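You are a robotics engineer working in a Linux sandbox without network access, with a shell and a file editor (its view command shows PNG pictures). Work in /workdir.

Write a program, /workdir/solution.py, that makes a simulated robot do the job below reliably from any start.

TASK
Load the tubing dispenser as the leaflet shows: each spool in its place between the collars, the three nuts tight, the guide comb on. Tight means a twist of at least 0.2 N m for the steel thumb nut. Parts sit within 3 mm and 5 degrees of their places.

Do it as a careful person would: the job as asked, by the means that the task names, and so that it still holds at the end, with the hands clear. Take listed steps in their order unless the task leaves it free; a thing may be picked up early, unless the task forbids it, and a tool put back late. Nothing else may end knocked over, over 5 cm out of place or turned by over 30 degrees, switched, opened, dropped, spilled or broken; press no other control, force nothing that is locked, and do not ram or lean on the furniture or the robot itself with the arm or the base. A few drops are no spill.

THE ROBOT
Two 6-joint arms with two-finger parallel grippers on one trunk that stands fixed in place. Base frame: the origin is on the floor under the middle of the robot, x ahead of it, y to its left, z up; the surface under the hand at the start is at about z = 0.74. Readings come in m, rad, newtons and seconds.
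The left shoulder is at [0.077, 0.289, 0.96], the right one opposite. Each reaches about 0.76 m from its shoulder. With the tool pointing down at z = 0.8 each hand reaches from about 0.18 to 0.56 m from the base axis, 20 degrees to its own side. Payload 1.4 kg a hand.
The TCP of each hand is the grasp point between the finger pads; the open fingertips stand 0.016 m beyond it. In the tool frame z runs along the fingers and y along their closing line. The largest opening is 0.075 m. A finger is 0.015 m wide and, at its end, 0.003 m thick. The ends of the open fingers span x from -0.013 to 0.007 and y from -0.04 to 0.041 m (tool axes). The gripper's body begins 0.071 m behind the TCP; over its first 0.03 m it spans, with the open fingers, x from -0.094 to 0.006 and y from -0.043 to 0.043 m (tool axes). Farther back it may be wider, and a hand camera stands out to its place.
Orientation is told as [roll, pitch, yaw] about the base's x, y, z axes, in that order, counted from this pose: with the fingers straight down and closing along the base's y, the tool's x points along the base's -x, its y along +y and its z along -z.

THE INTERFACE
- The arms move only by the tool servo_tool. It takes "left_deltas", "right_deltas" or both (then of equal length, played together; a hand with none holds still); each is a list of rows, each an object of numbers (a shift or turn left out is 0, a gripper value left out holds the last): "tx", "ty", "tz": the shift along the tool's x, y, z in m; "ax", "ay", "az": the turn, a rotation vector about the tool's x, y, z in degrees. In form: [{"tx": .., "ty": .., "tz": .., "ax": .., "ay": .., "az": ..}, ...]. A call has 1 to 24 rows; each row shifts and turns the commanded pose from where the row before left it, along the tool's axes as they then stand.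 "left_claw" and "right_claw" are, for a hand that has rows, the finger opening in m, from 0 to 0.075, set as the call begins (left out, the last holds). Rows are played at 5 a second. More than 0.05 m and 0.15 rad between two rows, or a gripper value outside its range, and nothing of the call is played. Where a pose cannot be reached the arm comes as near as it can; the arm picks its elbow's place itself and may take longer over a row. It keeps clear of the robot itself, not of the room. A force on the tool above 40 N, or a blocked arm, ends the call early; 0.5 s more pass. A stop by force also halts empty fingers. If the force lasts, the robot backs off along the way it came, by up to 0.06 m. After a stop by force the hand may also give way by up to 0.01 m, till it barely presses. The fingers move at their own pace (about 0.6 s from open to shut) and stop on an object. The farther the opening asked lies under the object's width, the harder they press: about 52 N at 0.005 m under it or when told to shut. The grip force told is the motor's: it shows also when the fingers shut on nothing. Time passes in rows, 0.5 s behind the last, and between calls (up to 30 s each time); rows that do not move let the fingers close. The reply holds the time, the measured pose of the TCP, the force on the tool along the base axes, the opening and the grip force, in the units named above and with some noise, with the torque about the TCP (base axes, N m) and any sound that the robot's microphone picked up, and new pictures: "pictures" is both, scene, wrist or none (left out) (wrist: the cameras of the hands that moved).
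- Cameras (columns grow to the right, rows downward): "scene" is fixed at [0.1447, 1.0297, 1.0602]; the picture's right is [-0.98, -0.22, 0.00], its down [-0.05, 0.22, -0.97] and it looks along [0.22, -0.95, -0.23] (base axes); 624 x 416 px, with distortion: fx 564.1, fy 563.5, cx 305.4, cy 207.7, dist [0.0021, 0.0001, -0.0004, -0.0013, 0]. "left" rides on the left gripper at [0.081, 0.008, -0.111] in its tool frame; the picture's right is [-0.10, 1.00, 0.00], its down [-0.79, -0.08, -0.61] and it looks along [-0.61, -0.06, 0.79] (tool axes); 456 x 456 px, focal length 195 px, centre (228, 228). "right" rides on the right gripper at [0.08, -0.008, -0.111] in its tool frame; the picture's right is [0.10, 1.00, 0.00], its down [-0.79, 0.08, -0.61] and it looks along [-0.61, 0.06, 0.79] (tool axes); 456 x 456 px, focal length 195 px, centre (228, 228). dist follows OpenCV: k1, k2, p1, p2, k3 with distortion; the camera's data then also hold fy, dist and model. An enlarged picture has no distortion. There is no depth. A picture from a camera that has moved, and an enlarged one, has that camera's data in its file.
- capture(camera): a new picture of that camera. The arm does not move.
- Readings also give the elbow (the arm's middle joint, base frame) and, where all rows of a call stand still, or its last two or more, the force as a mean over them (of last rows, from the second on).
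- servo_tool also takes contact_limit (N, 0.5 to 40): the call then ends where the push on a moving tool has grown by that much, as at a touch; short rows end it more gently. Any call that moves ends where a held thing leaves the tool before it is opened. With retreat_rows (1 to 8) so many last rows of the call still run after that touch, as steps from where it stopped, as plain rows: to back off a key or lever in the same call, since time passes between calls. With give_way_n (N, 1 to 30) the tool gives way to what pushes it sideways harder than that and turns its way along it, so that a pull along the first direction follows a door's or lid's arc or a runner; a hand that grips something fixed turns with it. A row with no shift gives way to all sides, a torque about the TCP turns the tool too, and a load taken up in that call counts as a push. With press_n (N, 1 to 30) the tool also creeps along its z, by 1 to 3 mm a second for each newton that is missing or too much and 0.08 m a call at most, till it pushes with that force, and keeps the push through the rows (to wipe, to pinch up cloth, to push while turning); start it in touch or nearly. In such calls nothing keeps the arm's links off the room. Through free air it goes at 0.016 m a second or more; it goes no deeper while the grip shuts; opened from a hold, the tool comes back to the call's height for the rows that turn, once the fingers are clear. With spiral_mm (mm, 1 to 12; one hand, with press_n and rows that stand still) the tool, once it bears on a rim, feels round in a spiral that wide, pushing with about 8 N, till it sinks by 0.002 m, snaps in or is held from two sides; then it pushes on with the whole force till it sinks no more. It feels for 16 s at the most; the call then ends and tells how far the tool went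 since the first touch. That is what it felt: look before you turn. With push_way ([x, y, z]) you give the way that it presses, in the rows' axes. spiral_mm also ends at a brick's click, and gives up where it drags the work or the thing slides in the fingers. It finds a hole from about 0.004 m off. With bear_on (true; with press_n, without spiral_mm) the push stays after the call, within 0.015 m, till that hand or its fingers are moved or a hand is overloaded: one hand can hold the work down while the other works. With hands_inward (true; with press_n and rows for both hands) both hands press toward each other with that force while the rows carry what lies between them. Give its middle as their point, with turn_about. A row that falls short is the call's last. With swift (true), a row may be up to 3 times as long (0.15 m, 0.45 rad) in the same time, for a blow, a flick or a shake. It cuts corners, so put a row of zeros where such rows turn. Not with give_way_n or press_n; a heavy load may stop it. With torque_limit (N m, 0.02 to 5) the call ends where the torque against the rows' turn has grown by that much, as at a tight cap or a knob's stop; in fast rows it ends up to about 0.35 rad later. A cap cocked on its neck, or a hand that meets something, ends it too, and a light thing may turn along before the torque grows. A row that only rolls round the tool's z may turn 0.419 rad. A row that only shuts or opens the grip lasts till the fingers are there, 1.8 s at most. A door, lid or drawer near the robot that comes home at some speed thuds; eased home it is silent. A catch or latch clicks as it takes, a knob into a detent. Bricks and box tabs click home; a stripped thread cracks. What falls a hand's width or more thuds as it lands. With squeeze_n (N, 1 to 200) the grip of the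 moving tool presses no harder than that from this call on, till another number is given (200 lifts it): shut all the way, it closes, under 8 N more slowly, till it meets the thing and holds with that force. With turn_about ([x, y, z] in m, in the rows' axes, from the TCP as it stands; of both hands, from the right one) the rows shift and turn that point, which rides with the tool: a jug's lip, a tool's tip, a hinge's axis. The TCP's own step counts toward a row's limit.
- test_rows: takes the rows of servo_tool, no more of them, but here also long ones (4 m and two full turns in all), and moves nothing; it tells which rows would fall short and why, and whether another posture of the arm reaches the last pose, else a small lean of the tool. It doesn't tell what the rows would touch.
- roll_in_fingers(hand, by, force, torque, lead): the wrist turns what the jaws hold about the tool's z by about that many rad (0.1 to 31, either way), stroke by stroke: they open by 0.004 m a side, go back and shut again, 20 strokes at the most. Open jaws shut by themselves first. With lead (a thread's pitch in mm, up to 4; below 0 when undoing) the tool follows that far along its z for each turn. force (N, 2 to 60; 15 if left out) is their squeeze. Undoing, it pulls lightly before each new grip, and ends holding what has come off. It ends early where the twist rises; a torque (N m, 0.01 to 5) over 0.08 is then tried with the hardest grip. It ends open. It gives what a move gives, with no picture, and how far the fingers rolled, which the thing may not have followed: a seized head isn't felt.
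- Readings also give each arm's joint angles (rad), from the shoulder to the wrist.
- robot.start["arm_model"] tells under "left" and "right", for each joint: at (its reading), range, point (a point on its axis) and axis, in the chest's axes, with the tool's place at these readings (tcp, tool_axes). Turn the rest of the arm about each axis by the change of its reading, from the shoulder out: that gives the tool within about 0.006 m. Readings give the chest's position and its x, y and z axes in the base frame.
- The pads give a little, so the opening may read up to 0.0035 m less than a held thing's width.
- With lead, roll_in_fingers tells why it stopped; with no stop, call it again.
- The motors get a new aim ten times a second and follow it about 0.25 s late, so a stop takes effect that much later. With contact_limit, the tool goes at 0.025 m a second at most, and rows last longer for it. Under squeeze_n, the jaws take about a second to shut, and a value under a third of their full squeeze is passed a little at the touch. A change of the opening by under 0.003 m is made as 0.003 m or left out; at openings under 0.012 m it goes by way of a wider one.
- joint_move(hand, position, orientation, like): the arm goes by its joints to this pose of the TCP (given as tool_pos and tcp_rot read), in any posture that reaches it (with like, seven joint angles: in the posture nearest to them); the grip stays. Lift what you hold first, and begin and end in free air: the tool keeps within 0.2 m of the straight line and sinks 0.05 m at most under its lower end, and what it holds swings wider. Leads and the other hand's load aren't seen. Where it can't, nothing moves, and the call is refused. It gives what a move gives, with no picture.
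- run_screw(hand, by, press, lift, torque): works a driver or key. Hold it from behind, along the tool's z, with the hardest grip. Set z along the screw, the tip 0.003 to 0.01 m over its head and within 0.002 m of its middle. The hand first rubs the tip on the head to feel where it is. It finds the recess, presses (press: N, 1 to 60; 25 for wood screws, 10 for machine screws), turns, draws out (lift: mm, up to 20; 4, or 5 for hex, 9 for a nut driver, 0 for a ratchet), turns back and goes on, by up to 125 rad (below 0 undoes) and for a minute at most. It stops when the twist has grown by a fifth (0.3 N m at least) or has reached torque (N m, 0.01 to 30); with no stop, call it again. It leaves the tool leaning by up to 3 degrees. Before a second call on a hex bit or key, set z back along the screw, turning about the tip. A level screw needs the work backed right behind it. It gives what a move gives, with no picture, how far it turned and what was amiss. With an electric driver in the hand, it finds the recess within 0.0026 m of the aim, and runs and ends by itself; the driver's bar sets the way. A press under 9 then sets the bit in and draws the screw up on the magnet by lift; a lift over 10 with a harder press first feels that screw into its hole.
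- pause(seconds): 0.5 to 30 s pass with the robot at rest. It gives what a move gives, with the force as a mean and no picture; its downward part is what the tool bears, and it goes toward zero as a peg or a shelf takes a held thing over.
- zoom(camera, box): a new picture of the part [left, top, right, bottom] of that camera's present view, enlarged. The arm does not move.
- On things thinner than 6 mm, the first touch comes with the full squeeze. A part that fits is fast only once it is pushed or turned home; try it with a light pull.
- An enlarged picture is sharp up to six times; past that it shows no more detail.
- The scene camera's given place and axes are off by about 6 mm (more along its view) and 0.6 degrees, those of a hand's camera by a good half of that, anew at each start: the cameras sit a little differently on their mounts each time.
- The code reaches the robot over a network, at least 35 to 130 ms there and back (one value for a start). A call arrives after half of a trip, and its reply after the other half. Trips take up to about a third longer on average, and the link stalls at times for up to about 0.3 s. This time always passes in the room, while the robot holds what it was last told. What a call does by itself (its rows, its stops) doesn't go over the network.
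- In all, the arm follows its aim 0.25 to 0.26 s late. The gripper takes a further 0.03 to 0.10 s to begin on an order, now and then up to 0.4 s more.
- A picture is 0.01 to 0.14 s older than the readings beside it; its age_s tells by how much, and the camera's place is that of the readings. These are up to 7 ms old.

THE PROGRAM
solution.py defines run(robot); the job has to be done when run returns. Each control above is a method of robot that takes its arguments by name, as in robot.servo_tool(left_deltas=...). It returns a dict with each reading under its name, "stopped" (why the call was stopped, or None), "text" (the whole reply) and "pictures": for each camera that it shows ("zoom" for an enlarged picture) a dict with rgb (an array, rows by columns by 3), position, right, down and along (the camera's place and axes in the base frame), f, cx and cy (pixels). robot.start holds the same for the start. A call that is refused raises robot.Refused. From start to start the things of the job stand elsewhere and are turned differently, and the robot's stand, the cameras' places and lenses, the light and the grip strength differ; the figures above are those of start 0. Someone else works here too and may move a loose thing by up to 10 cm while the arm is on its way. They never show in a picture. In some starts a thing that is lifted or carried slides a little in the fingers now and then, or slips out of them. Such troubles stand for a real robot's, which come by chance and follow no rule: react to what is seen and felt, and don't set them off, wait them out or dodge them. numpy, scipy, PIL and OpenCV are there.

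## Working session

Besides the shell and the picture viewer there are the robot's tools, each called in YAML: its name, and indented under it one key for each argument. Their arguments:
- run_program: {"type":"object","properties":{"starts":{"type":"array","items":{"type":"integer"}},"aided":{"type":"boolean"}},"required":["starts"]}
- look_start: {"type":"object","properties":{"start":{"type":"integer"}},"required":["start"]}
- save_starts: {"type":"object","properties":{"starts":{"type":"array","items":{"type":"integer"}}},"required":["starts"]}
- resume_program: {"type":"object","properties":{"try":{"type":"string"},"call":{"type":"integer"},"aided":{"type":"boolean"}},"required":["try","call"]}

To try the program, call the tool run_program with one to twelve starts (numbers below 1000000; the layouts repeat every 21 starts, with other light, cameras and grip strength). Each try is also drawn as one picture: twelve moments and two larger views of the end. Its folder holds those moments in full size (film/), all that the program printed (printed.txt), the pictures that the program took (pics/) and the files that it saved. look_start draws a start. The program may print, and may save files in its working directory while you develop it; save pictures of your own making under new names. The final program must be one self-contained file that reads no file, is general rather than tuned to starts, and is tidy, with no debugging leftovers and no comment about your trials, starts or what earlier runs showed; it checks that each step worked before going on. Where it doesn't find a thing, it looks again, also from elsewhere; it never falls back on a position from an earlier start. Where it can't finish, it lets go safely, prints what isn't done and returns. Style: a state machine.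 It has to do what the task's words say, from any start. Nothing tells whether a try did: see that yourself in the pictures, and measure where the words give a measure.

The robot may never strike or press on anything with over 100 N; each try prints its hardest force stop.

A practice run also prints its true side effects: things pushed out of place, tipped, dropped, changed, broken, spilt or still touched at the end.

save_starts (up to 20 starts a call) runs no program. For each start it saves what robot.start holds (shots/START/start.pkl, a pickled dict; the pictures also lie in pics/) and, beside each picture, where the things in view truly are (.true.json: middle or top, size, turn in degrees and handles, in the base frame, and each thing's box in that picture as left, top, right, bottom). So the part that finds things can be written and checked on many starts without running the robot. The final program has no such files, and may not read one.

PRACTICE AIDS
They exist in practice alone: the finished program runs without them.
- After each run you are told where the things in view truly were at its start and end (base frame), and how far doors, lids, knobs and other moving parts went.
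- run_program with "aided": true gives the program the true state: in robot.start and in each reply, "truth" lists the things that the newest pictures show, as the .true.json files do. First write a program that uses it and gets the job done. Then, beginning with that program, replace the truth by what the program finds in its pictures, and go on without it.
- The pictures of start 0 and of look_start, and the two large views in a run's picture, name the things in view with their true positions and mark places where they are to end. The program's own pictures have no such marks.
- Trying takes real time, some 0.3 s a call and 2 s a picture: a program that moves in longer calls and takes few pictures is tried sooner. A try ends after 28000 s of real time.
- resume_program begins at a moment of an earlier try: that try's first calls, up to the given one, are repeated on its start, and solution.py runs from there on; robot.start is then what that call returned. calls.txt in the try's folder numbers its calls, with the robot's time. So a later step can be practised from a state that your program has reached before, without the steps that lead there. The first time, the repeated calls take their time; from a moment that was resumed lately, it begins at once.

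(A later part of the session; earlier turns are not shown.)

View /workdir/runs/049_start135/film/11_1555s.png

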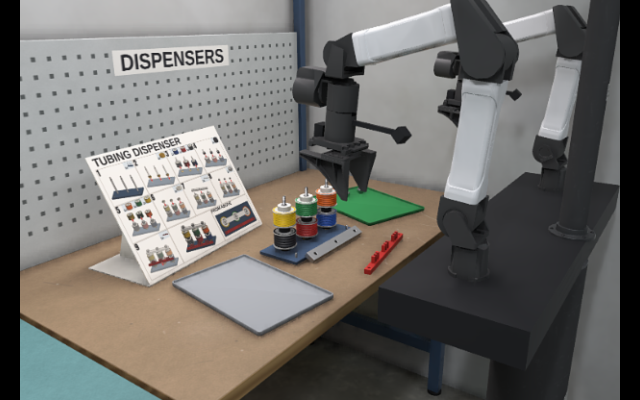

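```bash
cd /workdir && sed -n 180,384p solution.py
```

```text
# ---------------------------------------------------------------- shapes

class Drum:
    """An upright cylinder."""

    def __init__(self, radius, low, high, x=0.0, y=0.0, ends=(True, True)):
        self.radius, self.low, self.high = radius * MM, low * MM, high * MM
        self.middle, self.ends = np.array([x, y]) * MM, ends

    def outlines(self, eye):
        lines = [circle(self.radius, z, *self.middle) for z, seen in zip((self.low, self.high), self.ends) if seen]
        away = eye[:2] - self.middle
        if length(away) > self.radius:
            for sign in (-1, 1):
                angle = np.arctan2(away[1], away[0]) + sign * np.arccos(self.radius / length(away))
                x, y = self.middle + self.radius * np.array([np.cos(angle), np.sin(angle)])
                lines.append(straight((x, y, self.low), (x, y, self.high), (np.cos(angle), np.sin(angle), 0)))
        return lines

    def hides(self, points, eye, grow):
        start, way = points[:, :2] - self.middle, eye - points
        a, b = (way[:, :2] ** 2).sum(1) + 1e-12, (start * way[:, :2]).sum(1)
        root = np.sqrt(np.maximum(b * b - a * ((start ** 2).sum(1) - (self.radius + grow) ** 2), 0))
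        caps = np.sort((np.array([self.low - grow, self.high + grow]) - points[:, 2]) / (way[:, 2] + 1e-12), 0)
        return np.maximum((-b - root) / a, caps[0]).clip(0) < np.minimum((-b + root) / a, caps[1]).clip(None, 1)

    def distance(self, points):
        sideways = np.linalg.norm(points[:, :2] - self.middle, axis=1) - self.radius
        return outside(np.stack([sideways, np.maximum(self.low - points[:, 2], points[:, 2] - self.high)], 1))


class Block:
    """A convex solid, given by its faces' outward normals and their distances from the origin."""

    def __init__(self, normals, offsets):
        scale = np.linalg.norm(normals, axis=1)
        self.normals, self.offsets = np.array(normals) / scale[:, None], np.array(offsets) * MM / scale

    def outlines(self, eye):
        return []

    def hides(self, points, eye, grow):
        rate = (eye - points) @ self.normals.T + 1e-12
        crossing = (self.offsets + grow[:, None] - points @ self.normals.T) / rate
        return np.where(rate < 0, crossing, 0).max(1).clip(0) < np.where(rate > 0, crossing, 1).min(1).clip(None, 1)

    def distance(self, points):
        return outside(points @ self.normals.T - self.offsets)


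class Box(Block):
    """A box. If its edges are rounded, only its contour is sought; a tint is the colour that ends there."""

    def __init__(self, xs, ys, zs, rounding=0.0, tint=None):
        self.limits, self.rounding, self.tint = np.array([xs, ys, zs]) * MM, rounding * MM, tint
        offsets = np.array([-xs[0], -ys[0], -zs[0], xs[1], ys[1], zs[1]])
        super().__init__(np.vstack([-np.eye(3), np.eye(3)]), offsets - 0.3 * rounding)

    def outlines(self, eye):
        lines, core = [], self.limits + (self.rounding, -self.rounding)
        for along, a, b in ((0, 1, 2), (1, 2, 0), (2, 0, 1)):
            for i, j in ((0, 0), (0, 1), (1, 0), (1, 1)):
                ends, out = np.zeros((2, 3)), np.zeros(3)
                ends[:, along], ends[:, a], ends[:, b] = core[along], core[a, i], core[b, j]
                out[a], out[b] = 2 * i - 1, 2 * j - 1
                facing = np.count_nonzero((eye - ends[0]) * out > 0)
                if facing == 1 or (facing == 2 and not self.rounding):
                    normal = np.cross(eye - ends[0], np.eye(3)[along])
                    normal *= np.sign(normal @ out) / length(normal)
                    lines.append(straight(*ends + self.rounding * normal, out, self.tint))
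        return lines


def outside(excesses):
    return np.linalg.norm(excesses.clip(0), axis=1) + excesses.max(1).clip(None, 0)


def line(points, tangents, outward, tint=None):
    """Edge samples as rows of: point, tangent, outward direction, colour that falls off outward."""
    columns = points, tangents, outward, (0, 0, 0) if tint is None else tint
    return np.hstack([np.broadcast_to(column, points.shape) for column in columns])


def circle(radius, z, x=0.0, y=0.0):
    angles = np.linspace(0, 2 * np.pi, int(16 + 1.4 * radius / MM), endpoint=False)
    outward = np.stack([np.cos(angles), np.sin(angles), 0 * angles], 1)
    return line((x, y, z) + radius * outward, np.cross(UP, outward), outward)


def straight(start, end, outward, tint=None):
    span = np.subtract(end, start)
    count = int(np.clip(length(span) / (2.5 * MM), 2, 40))
    return line(start + np.outer((np.arange(count) + 0.5) / count, span), span / length(span), outward, tint)


def lattice(*spans):
    """Points on the faces of a box whose spans are given in mm."""
    ticks = [np.linspace(low, high, int((high - low) / 8) + 2) for low, high in spans]
    points = np.stack(np.meshgrid(*ticks), -1).reshape(-1, 3)
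    return points[((points == points.min(0)) | (points == points.max(0))).any(1)] * MM


class Shape:
    """Solids and further edges (holes, printed rings), about the middle of the thing's underside.
    The first solid is the body; the edges of the underside are sought only from below, or on a thing that lies."""

    def __init__(self, solids, marks=(), width=0, height=0, reach=None, weight=0.0, underside=()):
        self.solids, self.marks, self.underside, self.weight = solids, list(marks), list(underside), weight
        self.width, self.height = width * MM, height * MM
        self.round = reach is None
        self.reversible = self.round and not underside
        self.reach = self.width / 2 if self.round else reach * MM
        if self.round:
            self.skin = np.vstack([circle(self.reach, z)[::2, :3] for z in (0, self.height / 2, self.height)])
        else:
            self.skin = lattice((-width / 2, width / 2), (-reach, reach), (0, height))

    def outlines(self, eye, fallen):
        from_below = eye[2] < 0.6 * length(eye) * fallen
        return [edge for solid in self.solids for edge in solid.outlines(eye)] + self.marks + self.underside * int(from_below)

    def lies_alike(self, first, second):
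        """Whether a thing lies about the same in these two poses."""
        middles, cos = [transform(pose, UP * self.height / 2) for pose in (first, second)], first[:3, 2] @ second[:3, 2]
        return length(np.subtract(*middles)) < 0.015 and (abs(cos) if self.reversible else cos) > 0.96

    def resting(self, place, axes):
        """The pose with these axes in which a thing rests on the level of place, with its middle over it."""
        middle = axes[:, 2] * self.height / 2
        return frame(place - (*middle[:2], (self.skin @ axes[2]).min()), axes)


def holes(radius, height, ys=(0,)):
    return [circle(radius * MM, z * MM, 0, y * MM) for y in ys for z in (0, height)]


def collar(width, height, weight):
    return Shape([Drum(width / 2, 0.7, height - 0.7)], holes(8, height) + holes(width / 2 - 0.7, height),
                 width, height, weight=weight)


def finger_solids(opening):
    """The fingers and the gripper's body in the tool's frame."""
    half = opening / 2 / MM
    solids = [Box((-100, 14), (-70, 70), (-100, -52))]
    for s in (-1, 1):
        sides = [(0, -s, 0), (1, 0, 0.11), (-1, 0, 0.66), (0, 0, 1), (0, 0, -1)]
        solids.append(Block(sides + [(0, s, 0.09)], [-half, 7.7, 18.2, 16, 15, half + 4.3]))
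        solids.append(Block(sides + [(0, s, 0.42)], [-half, 8, 18.2, -15, 60, half - 0.7]))
    return solids


def finger_skin(opening):
    """Points on the fingers in the tool's frame."""
    return np.array([(x, sign * (opening / 2 / MM + y), z) for z in np.linspace(-56, 16, 10)
                     for x in np.linspace(0.66 * z - 18.2, 7.7 - 0.11 * z, 3 + int((16 - z) / 10))
                     for y in (0, max(4.3 - 0.09 * z, -0.7 - 0.42 * z)) for sign in (-1, 1)]) * MM


def finger_shape(opening):
    """The outline of the fingers' ends as the hand's camera sees it."""
    corners = np.array([(-31.4, 0, -20.2), (-7.9, 0, 15.65), (5.85, 0, 15.9), (5.85, 2.87, 15.9),
                        (9.3, 5.6, -15.5), (10.4, 10.9, -31.2)]) * MM + (0, opening / 2, 0)
    marks = []
    for mirror in ((1, -1, 1), (1, 1, 1)):
        for start, end, outward in zip(corners, corners[1:], ((0, -1, 0), (0, -1, 0), UP, (0, 1, 0), (0, 1, 0))):
            trim = 0.15 * (end - start)
            marks.append(straight((start + trim) * mirror, (end - trim) * mirror, np.multiply(outward, mirror), DARK))
    return Shape([], marks, reach=60)


BODY_SKIN = np.vstack([lattice((-96, 12), (-48, 48), (-105, -55)), lattice((-78, -10), (-34, 34), (-200, -105))[::2],
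                       lattice((12, 66), (-10, 10), (-120, -104)),
                       transform(frame((0.081, 0, -0.11), rot((0, -38 * DEG, 0))), lattice((-15, 15), (-24, 24), (-18, 12)))])
HAND_CORE = np.array([(-44, 0, -125), (-60, 0, -80), (-20, 0, -80), (-15, 0, -40), (0, 0, -10),
                      (25, 0, -110), (70, 0, -110)]) * MM
BLUISH, REDDISH, DARK = (-0.9, 0, 0.9), (0.9, -0.9, 0), (-0.58, -0.58, -0.58)
RODS = (88, 0, -88)
PLATE_TOP, ROD_SHOULDER, ROD_TOP = 12, 127, 146.5
PIN_X, PIN_YS, PIN_TOP = -50, (110, -110), 23.2
TEETH = [group + offset for group in (70, 0, -70) for offset in (-13, 0, 13)]

BASE = Shape(
    [Box((-65.3, 45.6), (-129.6, 129.6), (2.7, PLATE_TOP), 2, BLUISH)]
    + [Drum(5.85, PLATE_TOP, ROD_SHOULDER - 1.5, y=y, ends=(False, True)) for y in RODS]
    + [Drum(3.8, ROD_SHOULDER - 1, ROD_TOP - 2.5, y=y, ends=(False, False)) for y in RODS]
    + [Drum(3, PLATE_TOP, PIN_TOP - 1.5, PIN_X, y, ends=(True, False)) for y in PIN_YS],
    [circle(2.95 * MM, (ROD_TOP - 0.2) * MM, 0, y * MM) for y in RODS]
    + [circle(1.9 * MM, PIN_TOP * MM, PIN_X * MM, y * MM) for y in PIN_YS], 110, ROD_TOP, reach=146)
SPOOL = Shape([Drum(26.5, 2, 34, ends=(False, False)), Drum(28, 34, 36), Drum(28, 0, 2)],
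              holes(8, 36) + holes(23.5, 36) + holes(26.9, 36), 56, 36, weight=0.55)
NUT = Shape([Drum(12.5, 5, 15, ends=(False, True)), Drum(8, 1.5, 5, ends=(False, False))],
            [circle(4.35 * MM, 15 * MM)], 26, 15, weight=0.55,
            underside=[circle(radius * MM, z * MM) for radius, z in ((12.5, 5), (7.8, 0), (5.9, 0), (4.35, 1.6))])
BAR = Shape([Box((-13, 13), (-108, 108), (0, 12))], holes(4.7, 12, RODS), 26, 12, reach=109, weight=1.5)
COMB = Shape([Box((-8, 8), (-120, 120), (0, 12), 0.4, REDDISH)]
             + [Box((-4, 4), (y - 2.9, y + 2.9), (11, 30), 1) for y in TEETH],
             holes(3.6, 12, PIN_YS), 16, 30, reach=121, weight=0.9)
COMB_LIES = [frame((-6 * MM * side, 0, 8 * MM * abs(side)), rot((0, side * np.pi / 2, 0))) for side in (0, -1, 1)]
PLATFORM_FRONT = 172
PLATFORM = Shape([Box((-200, PLATFORM_FRONT), (-445, 445), (790, 865))], reach=480)
SHAPES = {"base": BASE, "brass collar": collar(26, 12, 0.5), "spacer": collar(28, 18, 0.15),
          "white collar": collar(32, 12, 0.1), "spool": SPOOL, "nut": NUT, "bar": BAR, "comb": COMB}
```

```bash
cd /workdir && sed -n 759,977p solution.py
```

```text
# ---------------------------------------------------------------- finding things anywhere on the table

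AREA, FARTHEST_SIGHT = np.array([(0.1, -0.62), (0.86, 0.72)]), 0.46
TRAY_FLOOR, TRAY_RIM, TABLE_CELL = TABLE + 4 * MM, TABLE + 10 * MM, 5 * MM
SPOOL_HUES = {"red": (-5, 15), "orange": (23, 12), "yellow": (52, 17), "green": (130, 40), "blue": (222, 35)}


def ramp(value, zero, one):
    return np.clip((value - zero) / (one - zero), 0, 1)


def hue_saturation_value(rgb):
    return np.moveaxis(cv2.cvtColor(np.atleast_3d(rgb).astype(np.float32), cv2.COLOR_RGB2HSV), 2, 0)


def likeness(rgb, kind):
    """How well each pixel has the colour of the upper face of this kind of thing, from 0 to 1."""
    hue, saturation, value = hue_saturation_value(rgb)

    def near(wanted, within):
        return ramp(np.abs(wrap(hue - wanted, 360)), within + 8, within)

    if kind == "base":
        return near(218, 25) * ramp(saturation, 0.15, 0.28)
    if kind == "comb":
        return near(0, 10) * ramp(saturation, 0.4, 0.55)
    if kind == "brass collar":
        return near(52, 14) * ramp(saturation, 0.25, 0.45)
    if kind == "table":
        return near(30, 12) * ramp(saturation, 0.08, 0.14) * ramp(saturation, 0.55, 0.48) * ramp(value, 50, 70)
    if kind == "spacer":
        return ramp(value, 115, 85) * ramp(saturation, 0.55, 0.35)
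    return ramp(saturation, 0.22, 0.12) * (ramp(value, 60, 100) if kind in ("nut", "bar") else ramp(value, 150, 190))


def cells(size):
    xs, ys = (np.arange(low, high, size) for low, high in AREA.T)
    return np.stack(np.meshgrid(xs, ys, indexing="ij"), -1)


def from_above(view, z, size):
    """The picture as seen from above on the level z: colours, which cells it shows, and their places."""
    places = cells(size)
    camera = view.arm.camera()
    local = (np.dstack([places, np.full(places.shape[:2], z)]) - camera[:3, 3]) @ camera[:3, :3]
    pixels = view.centre + view.f * local[..., :2] / local[..., 2:].clip(0.01)
    coarse = np.dstack(np.meshgrid(*(np.arange(2, side, 4.0) for side in view.rgb.shape[1::-1])))
    rays = np.dstack([(coarse - view.centre) / view.f, np.ones(coarse.shape[:2])]).reshape(-1, 3)
    clear = view.shows(transform(camera, 0.2 * rays), coarse.reshape(-1, 2), []).reshape(coarse.shape[:2])
    clear = cv2.erode(clear.astype(np.float32), np.ones((3, 3)), borderType=cv2.BORDER_CONSTANT, borderValue=0)
    shown = (sample(clear, pixels / 4 - 0.5) > 0.5) & (local[..., 2] > 0.03) & (local[..., 2] < view.f * 3.2 * MM)
    return sample(view.rgb, pixels), shown, places


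def peaks(merit, least, apart):
    tops = np.argwhere((merit > least) & (merit >= cv2.dilate(merit, np.ones((apart, apart)))))
    return sorted(map(tuple, tops), key=lambda cell: -merit[cell])[:10]


def round_candidates(view, kind):
    """Merits and poses of places that show the upper face of a round thing of this kind."""
    shape, size = SHAPES[kind], 1.25 * MM
    rgb, shown, places = from_above(view, TRAY_FLOOR + shape.height, size)
    half = int(shape.reach / size) + 6
    across, down = np.meshgrid(*[np.arange(-half, half + 1.0) * size] * 2)
    radii, twice = np.hypot(across, down), 2 * np.arctan2(down, across)
    bore = 4.2 * MM if kind == "nut" else 7.6 * MM

    def mean_over(image, weights):
        return cv2.filter2D(image.astype(np.float32), -1, weights.astype(np.float32)) / np.abs(weights).sum()

    field = edge_field(*gradients(rgb)) * shown[..., None]
    rim = np.exp(-0.5 * ((radii - shape.reach) / size) ** 2)
    roundness = (mean_over(field[..., 0], rim * np.cos(twice)) + mean_over(field[..., 1], rim * np.sin(twice)))
    colour = likeness(rgb, kind) * shown
    face = mean_over(colour, (radii > bore + 1.5 * MM) & (radii < min(shape.reach - 1.5 * MM, 21 * MM)))
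    around = mean_over(colour, (radii > shape.reach + 2 * MM) & (radii < shape.reach + 5 * MM))
    merit = roundness * np.clip(face - 0.5 * around, 0, 1)
    merit *= np.linalg.norm(places - view.arm.camera()[:2, 3], axis=2) < FARTHEST_SIGHT
    return [(merit[cell], standing(*places[cell], TRAY_FLOOR)) for cell in peaks(merit, 0.12, half)]


def long_candidates(view, kind):
    """Merits and poses of places that show a long thing of this kind."""
    box, size = SHAPES[kind].solids[0].limits, 2.5 * MM
    rgb, shown, _ = from_above(view, TABLE + box[2, 1], size)
    alike = likeness(rgb, kind)
    votes = ((alike - (likeness(rgb, "table") if kind == "base" else 1 - alike)) * shown).astype(np.float32)
    inner = tuple(int(span / size) | 1 for span in np.ptp(box[1::-1], axis=1))
    outer = tuple(span + 8 for span in inner)
    side, found, distinct = int(np.hypot(*votes.shape)), [], []
    for yaw in np.arange(-90, 90, 2.0):
        warp = cv2.getRotationMatrix2D((votes.shape[1] / 2, votes.shape[0] / 2), -yaw, 1)
        warp[:, 2] += (side - np.array(votes.shape[::-1])) / 2
        upright = cv2.warpAffine(votes, warp, (side, side))
        inside, whole = (cv2.boxFilter(upright, -1, extent, normalize=False) for extent in (inner, outer))
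        merit = 0.65 * inside / np.prod(inner) - 0.35 * (whole - inside) / (np.prod(outer) - np.prod(inner))
        for cell in peaks(merit, 0.4, 15):
            column, row = cv2.invertAffineTransform(warp) @ (*cell[::-1], 1)
            middle = standing(*(AREA[0] + size * np.array([row, column])), TABLE, yaw * DEG)
            found.append((merit[cell], middle @ frame((-box[0].mean(), 0, 0))))
    for merit, pose in sorted(found, key=lambda each: -each[0]):
        if all(gap(pose, other)[0] > 0.05 for _, other in distinct):
            distinct.append((merit, pose))
    return distinct[:3]


def odd_places(view, thing, others):
    """Places where something of a thing's size, and none of the others, stands out from the ground.
    Those that have its colour and are near its last place come first."""
    if thing.kind == "comb":
        return [pose[:3, 3] for _, pose in long_candidates(view, "comb")]
    size, level = 2.5 * MM, TABLE + 0.7 * thing.shape.height
    rgb, shown, places = from_above(view, level, size)
    points, side = np.insert(places[shown], 2, level, axis=1), int(thing.shape.width / size) | 1
    shown[shown] = view.shows(points, view.project(points)[0], others)
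    shown &= np.linalg.norm(places - view.arm.camera()[:2, 3], axis=2) < FARTHEST_SIGHT
    contrast = ramp(np.linalg.norm(rgb.astype(float) - cv2.medianBlur(rgb, 3 * side), axis=2), 15, 50)
    merit = cv2.GaussianBlur(contrast * (0.6 + 0.4 * likeness(rgb, thing.kind)) * shown, (0, 0), side / 3)
    merit *= np.exp(-np.linalg.norm(places - thing.place()[:2], axis=2) / 0.4)
    return [np.array([*places[cell], TABLE]) for cell in peaks(merit, 0.1, side)]


def is_edge_on(view, thing):
    """Whether a thing is round and its circles look like lines, and so tell nothing."""
    eye = transform(inverse(thing.world()), view.arm.camera()[:3, 3])
    return thing.shape.round and abs(eye[2]) < 0.15 * length(eye)


def likely_lies(view, thing, place, others):
    """The poses of a thing near this place on the table, or on something there, whose edges lie best on the picture's."""
    if thing.kind == "comb":
        return [pose @ lie for _, pose in long_candidates(view, "comb")[:1] for lie in COMB_LIES]
    shape, sight = thing.shape, view.arm.camera()[:3, 3] - place
    ticks, levels = np.linspace(-1, 1, 25) * shape.reach, np.linspace(0, max(shape.height, 0.024), 3)
    shifts = np.array([(x, y, 0) + sight * level / sight[2] for x, y, level in itertools.product(ticks, ticks, levels)])
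    field = cv2.GaussianBlur(view.field, (0, 0), 0.045 * shape.reach * view.f / length(sight))

    def rated(lean, heading):
        thing.pose = shape.resting(place, rot(UP * heading) @ rot((0, lean, 0)))
        edges = Edges(view, [thing], others)
        if len(edges.rows) < 20 or is_edge_on(view, thing):
            return 0.0, thing.pose
        pixels = edges.pixels + (shifts @ edges.slopes.reshape(-1, 3).T).reshape(len(shifts), -1, 2)
        merits = edges.evenly(np.einsum("gni,ni->gn", sample(field, pixels), doubled(edges.normals)))
        return merits.max(), shifted(thing.pose, shifts[merits.argmax()])

    leans = np.array([0, 14, 28, 48, 69, 90] + [152, 166, 180] * bool(shape.underside)) * DEG
    lies = [max((rated(lean, heading) for heading in np.linspace(0, 2 * np.pi, int(26 * np.sin(lean)) + 1, endpoint=False)),
                key=lambda lie: lie[0]) for lean in leans]
    return [pose for _, pose in sorted(lies, key=lambda lie: -lie[0])[:4 + 5 * bool(shape.underside)]]


def top_is_plain(view, nut, others):
    """Whether what shows of a nut's upper face is free of sharp edges, as its underside is not."""
    points = transform(nut.world(), np.vstack([circle(radius * MM, NUT.height)[:, :3] for radius in range(6, 11)]))
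    pixels, depths, _ = view.project(points)
    pixels = pixels[view.shows(points, pixels, others, [nut], np.zeros(len(points), int))]
    if len(pixels) < 20:
        return True
    slopes = np.hypot(sample(view.dx, pixels).mean(2), sample(view.dy, pixels).mean(2))
    return np.percentile(slopes, 90) * view.f * MM / depths.mean() < 26


def all_round_score(view, thing, others):
    """How well the picture shows a thing's edges on all sides."""
    edges = Edges(view, [thing], others)
    if len(edges.rows) < 20 or is_edge_on(view, thing) or (thing.kind == "nut" and not top_is_plain(view, thing, others)):
        return 0.0
    misses, clearness = edges.match(1.5)
    return edges.evenly(np.sqrt(clearness) * (np.abs(misses) < 1.3 * edges.noise()))


def bare_table(view):
    """For each cell of the table, whether the view shows it empty."""
    rgb, shown, _ = from_above(view, TABLE, TABLE_CELL)
    return (likeness(rgb, "table") > 0.5) & shown


def floor_under(view, pose, shape):
    """The level of what a round thing stands on, the table or a tray, as it shows in front of the thing."""
    around = circle(shape.reach + 5 * MM, 0)[:, :3]
    in_front = transform(pose, around[around @ transform(inverse(pose), view.arm.camera()[:3, 3]) > 0])
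    bare = likeness(sample(view.rgb, view.project(in_front)[0]), "table")
    return TABLE if bare.mean() > 0.85 else TRAY_FLOOR


def along_sight(view, pose, level):
    """The pose on this level that looks the same in the view."""
    sight = pose[:3, 3] - view.arm.camera()[:3, 3]
    return shifted(pose, sight * (level - pose[2, 3]) / sight[2])


def spool_colour(view, spool, others):
    """The colour of the tubing on a spool, else that of the ring on its flange; None if too little of them shows."""
    toward = transform(inverse(spool.world()), view.arm.camera()[:3, 3])
    angles, heights = np.meshgrid(np.arctan2(toward[1], toward[0]) + np.linspace(-0.9, 0.9, 9), np.linspace(6, 30, 7))
    tubing = np.dstack([26.7 * np.cos(angles), 26.7 * np.sin(angles), heights]).reshape(-1, 3) * MM
    for points in (transform(spool.world(), each) for each in (tubing, circle(25.2 * MM, SPOOL.height)[:, :3])):
        pixels = view.project(points)[0]
        pixels = pixels[view.shows(points, pixels, others, [spool], np.zeros(len(points), int))]
        if len(pixels) >= 16:
            hue, saturation, value = hue_saturation_value(sample(view.rgb, pixels))
            shares = {name: np.mean((np.abs(wrap(hue - wanted, 360)) < within) & (saturation > 0.25))
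                      for name, (wanted, within) in SPOOL_HUES.items()}
            shares["black"] = np.mean((saturation < 0.25) & (value < 110))
            if max(shares.values()) > 0.6:
                return max(shares, key=shares.get)
    return None


def bar_holes_show(view, pose):
    """Whether two of the three holes of a bar at this pose stand out from its face."""
    holes_and_face = [sample(view.rgb, view.project(transform(pose, [(0, (y + beside) * MM, BAR.height) for y in RODS]))[0])
                      for beside in (0, 11, -11)]
    hole, *face = np.array(holes_and_face, float).mean(axis=(2, 3))
    return np.count_nonzero(hole < 0.85 * np.min(face, axis=0)) >= 2
```

```bash
cd /workdir && sed -n 452,543p solution.py; sed -n 50,107p solution.py
```

```text
        return min(solid.distance(local).min() for solid in self.shape.solids)

    def twists(self):
        """How the thing moves with each error of the belief."""
        if self.holder is None:
            matrix, axes = np.zeros((6, len(self.belief.cov))), np.eye(3)
        else:
            matrix, axes = self.holder.twists(), self.holder.world()[:3, :3]
        matrix[:, self.index] = free_twists(self.world(), axes)
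        return matrix


CAMERA_MOUNTS = {"left": frame((0.0803, 0.008, -0.1103), rot((-0.4964, -0.5476, 1.6018))),
                 "right": frame((0.0807, -0.008, -0.1101), rot((-0.5332, -0.4842, 1.4155)))}
OFFSET, LOCAL, BACKLASH, SAG, STAND, MOUNT = (slice(6 * i, 6 * i + 6) for i in range(6))
LOCAL_SIGMA = 0.09 * DEG
USUAL_ERRORS = np.concatenate([
    np.array([0, 0, 0, 1.5, 0, 0]) * DEG, np.zeros(6), np.array([-15, -4, -1, -3, -9, -6]) * DEG / 100,
    np.array([0, 0.05, 0.05, 0.4, 1, 0]) * DEG, [6 * MM, 0, 0, 0, -0.4 * DEG, 0], np.zeros(6)])
ERROR_SIGMAS = np.concatenate([
    np.array([0.7, 1, 1, 2.2, 1.6, 1.6]) * DEG, np.full(6, LOCAL_SIGMA), np.full(6, 0.04 * DEG),
    np.array([0.01, 0.05, 0.1, 0.4, 0.6, 0.01]) * DEG,
    [8 * MM, 4 * MM, 4 * MM], [0.4 * DEG] * 3, [3 * MM] * 3, [0.3 * DEG] * 3])


class ArmModel:
    """Where an arm truly is, given its joint readings and the errors learnt so far."""

    def __init__(self, belief, name):
        self.belief, self.name, self.side = belief, name, 1 if name == "left" else -1
        self.errors, self.way = USUAL_ERRORS.copy(), np.zeros(6)
        self.q, self.opening, self.reply = None, 0.075, None
        belief.enrol(self, ERROR_SIGMAS)
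        self.fingers = Thing(belief, "fingers", finger_shape(self.opening))

    def read(self, reply):
        q = np.delete(reply[self.name + "_joint angles"], 2)
        pose, points, axes = forward(q, self.side)
        levers = np.cross(axes, pose[:3, 3] - points)
        q += levers @ np.linalg.solve(levers.T @ levers + 0.01 * np.eye(3), reply[self.name + "_tool_pos"] - pose[:3, 3])
        if self.q is not None and np.abs(q - self.q).max() > 0.0025:
            keep = 0.9 * np.exp(-length(q - self.q) / 0.6)
            self.errors[LOCAL] *= keep
            self.belief.renew(self.index[LOCAL], np.full(6, LOCAL_SIGMA * np.sqrt(1 - keep ** 2)), keep)
            self.way = np.clip(self.way + (q - self.q) / 0.003, -1, 1)
        self.q, self.opening, self.reply = q, reply[self.name + "_opening"], reply

    def correct(self, step):
        self.errors = self.errors + step

    def doubt(self):
        self.belief.renew(self.index[LOCAL], np.full(6, 3 * LOCAL_SIGMA), keep=1.0)

    def misreading(self, q, way):
        errors = self.errors
        return errors[OFFSET] + errors[LOCAL] + errors[BACKLASH] * way + errors[SAG] * gravity_torques(q, self.side)

    def stand(self):
        errors = self.errors[STAND]
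        return turned(frame(errors[:3]), errors[3:], SHOULDER * (1, self.side, 1))

    def world(self):
        return self.stand() @ forward(self.q + self.misreading(self.q, self.way), self.side)[0]

    def hand(self):
        """The pose of the point between the pads."""
        return self.fingers.world()

    def mount(self):
        errors = self.errors[MOUNT]
        return turned(shifted(CAMERA_MOUNTS[self.name], errors[:3]), errors[3:],
                      CAMERA_MOUNTS[self.name][:3, 3] + errors[:3])

    def camera(self):
        return self.world() @ self.mount()

    def solve(self, hand, way=0.0):
        """The readings at which the hand truly has this pose, and the reach to spare."""
        q, spare = backward(inverse(self.stand()) @ hand @ inverse(self.fingers.pose), self.side)
        q = q - self.misreading(q, way)
        return q, min(spare, 0.15 * (q - LOWEST).min(), 0.15 * (HIGHEST - q).min())

    def twists(self, of_camera=False):
        _, points, axes = forward(self.q + self.misreading(self.q, self.way), self.side)
        joints = twists(points, axes)
        matrix = np.zeros((6, len(self.belief.cov)))
        matrix[:, self.index] = np.hstack([
            joints, joints, joints * self.way, joints * gravity_torques(self.q, self.side),
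            free_twists(frame(points[0]), np.eye(3)), free_twists(self.camera(), self.world()[:3, :3]) * of_camera])
        return matrix


    return frame(pose[:3, 3] + shift, pose[:3, :3])


def lifted(pose, height):
    return shifted(pose, UP * height)


def turned(pose, vector, about):
    turn = rot(vector)
    return frame(about + turn @ (pose[:3, 3] - about), turn @ pose[:3, :3])


def between(first, last, part):
    turn = rotvec(first[:3, :3].T @ last[:3, :3])
    return frame(first[:3, 3] + part * (last[:3, 3] - first[:3, 3]), first[:3, :3] @ rot(part * turn))


def gap(first, last):
    """Distance and angle between two poses."""
    return length(last[:3, 3] - first[:3, 3]), length(rotvec(first[:3, :3].T @ last[:3, :3]))


def length(vector):
    return float(np.linalg.norm(vector))


def wrap(angle, period=2 * np.pi):
    return (angle + period / 2) % period - period / 2


def yaw_of(pose):
    return np.arctan2(-pose[0, 1], pose[1, 1])


def lean_of(pose):
    return np.arccos(np.clip(pose[2, 2], -1, 1))


def angles_of(hand):
    """Roll, pitch and yaw of a hand, as the robot tells them."""
    turn = hand[:3, :3] @ hand_axes(0, 0)
    return np.array([np.arctan2(turn[2, 1], turn[2, 2]), -np.arcsin(turn[2, 0]), np.arctan2(turn[1, 0], turn[0, 0])])


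def hand_axes(yaw, tilt):
    """Tool axes with a level closing line and the fingers tilted from straight down toward yaw."""
    return rot(UP * yaw) @ rot((0, -tilt, 0)) @ np.diag([-1.0, 1.0, -1.0])


def twists(points, axes):
    """Velocity at the origin and spin (6 x n) of unit turns about these axes through these points."""
    return np.concatenate([np.cross(points, axes), axes], axis=-1).T


def free_twists(pose, axes):
    """Twists of the shifts along, and the turns about, these axes at the origin of pose."""
    return np.hstack([np.vstack([axes, np.zeros((3, 3))]), twists(pose[:3, 3], axes.T)])
```

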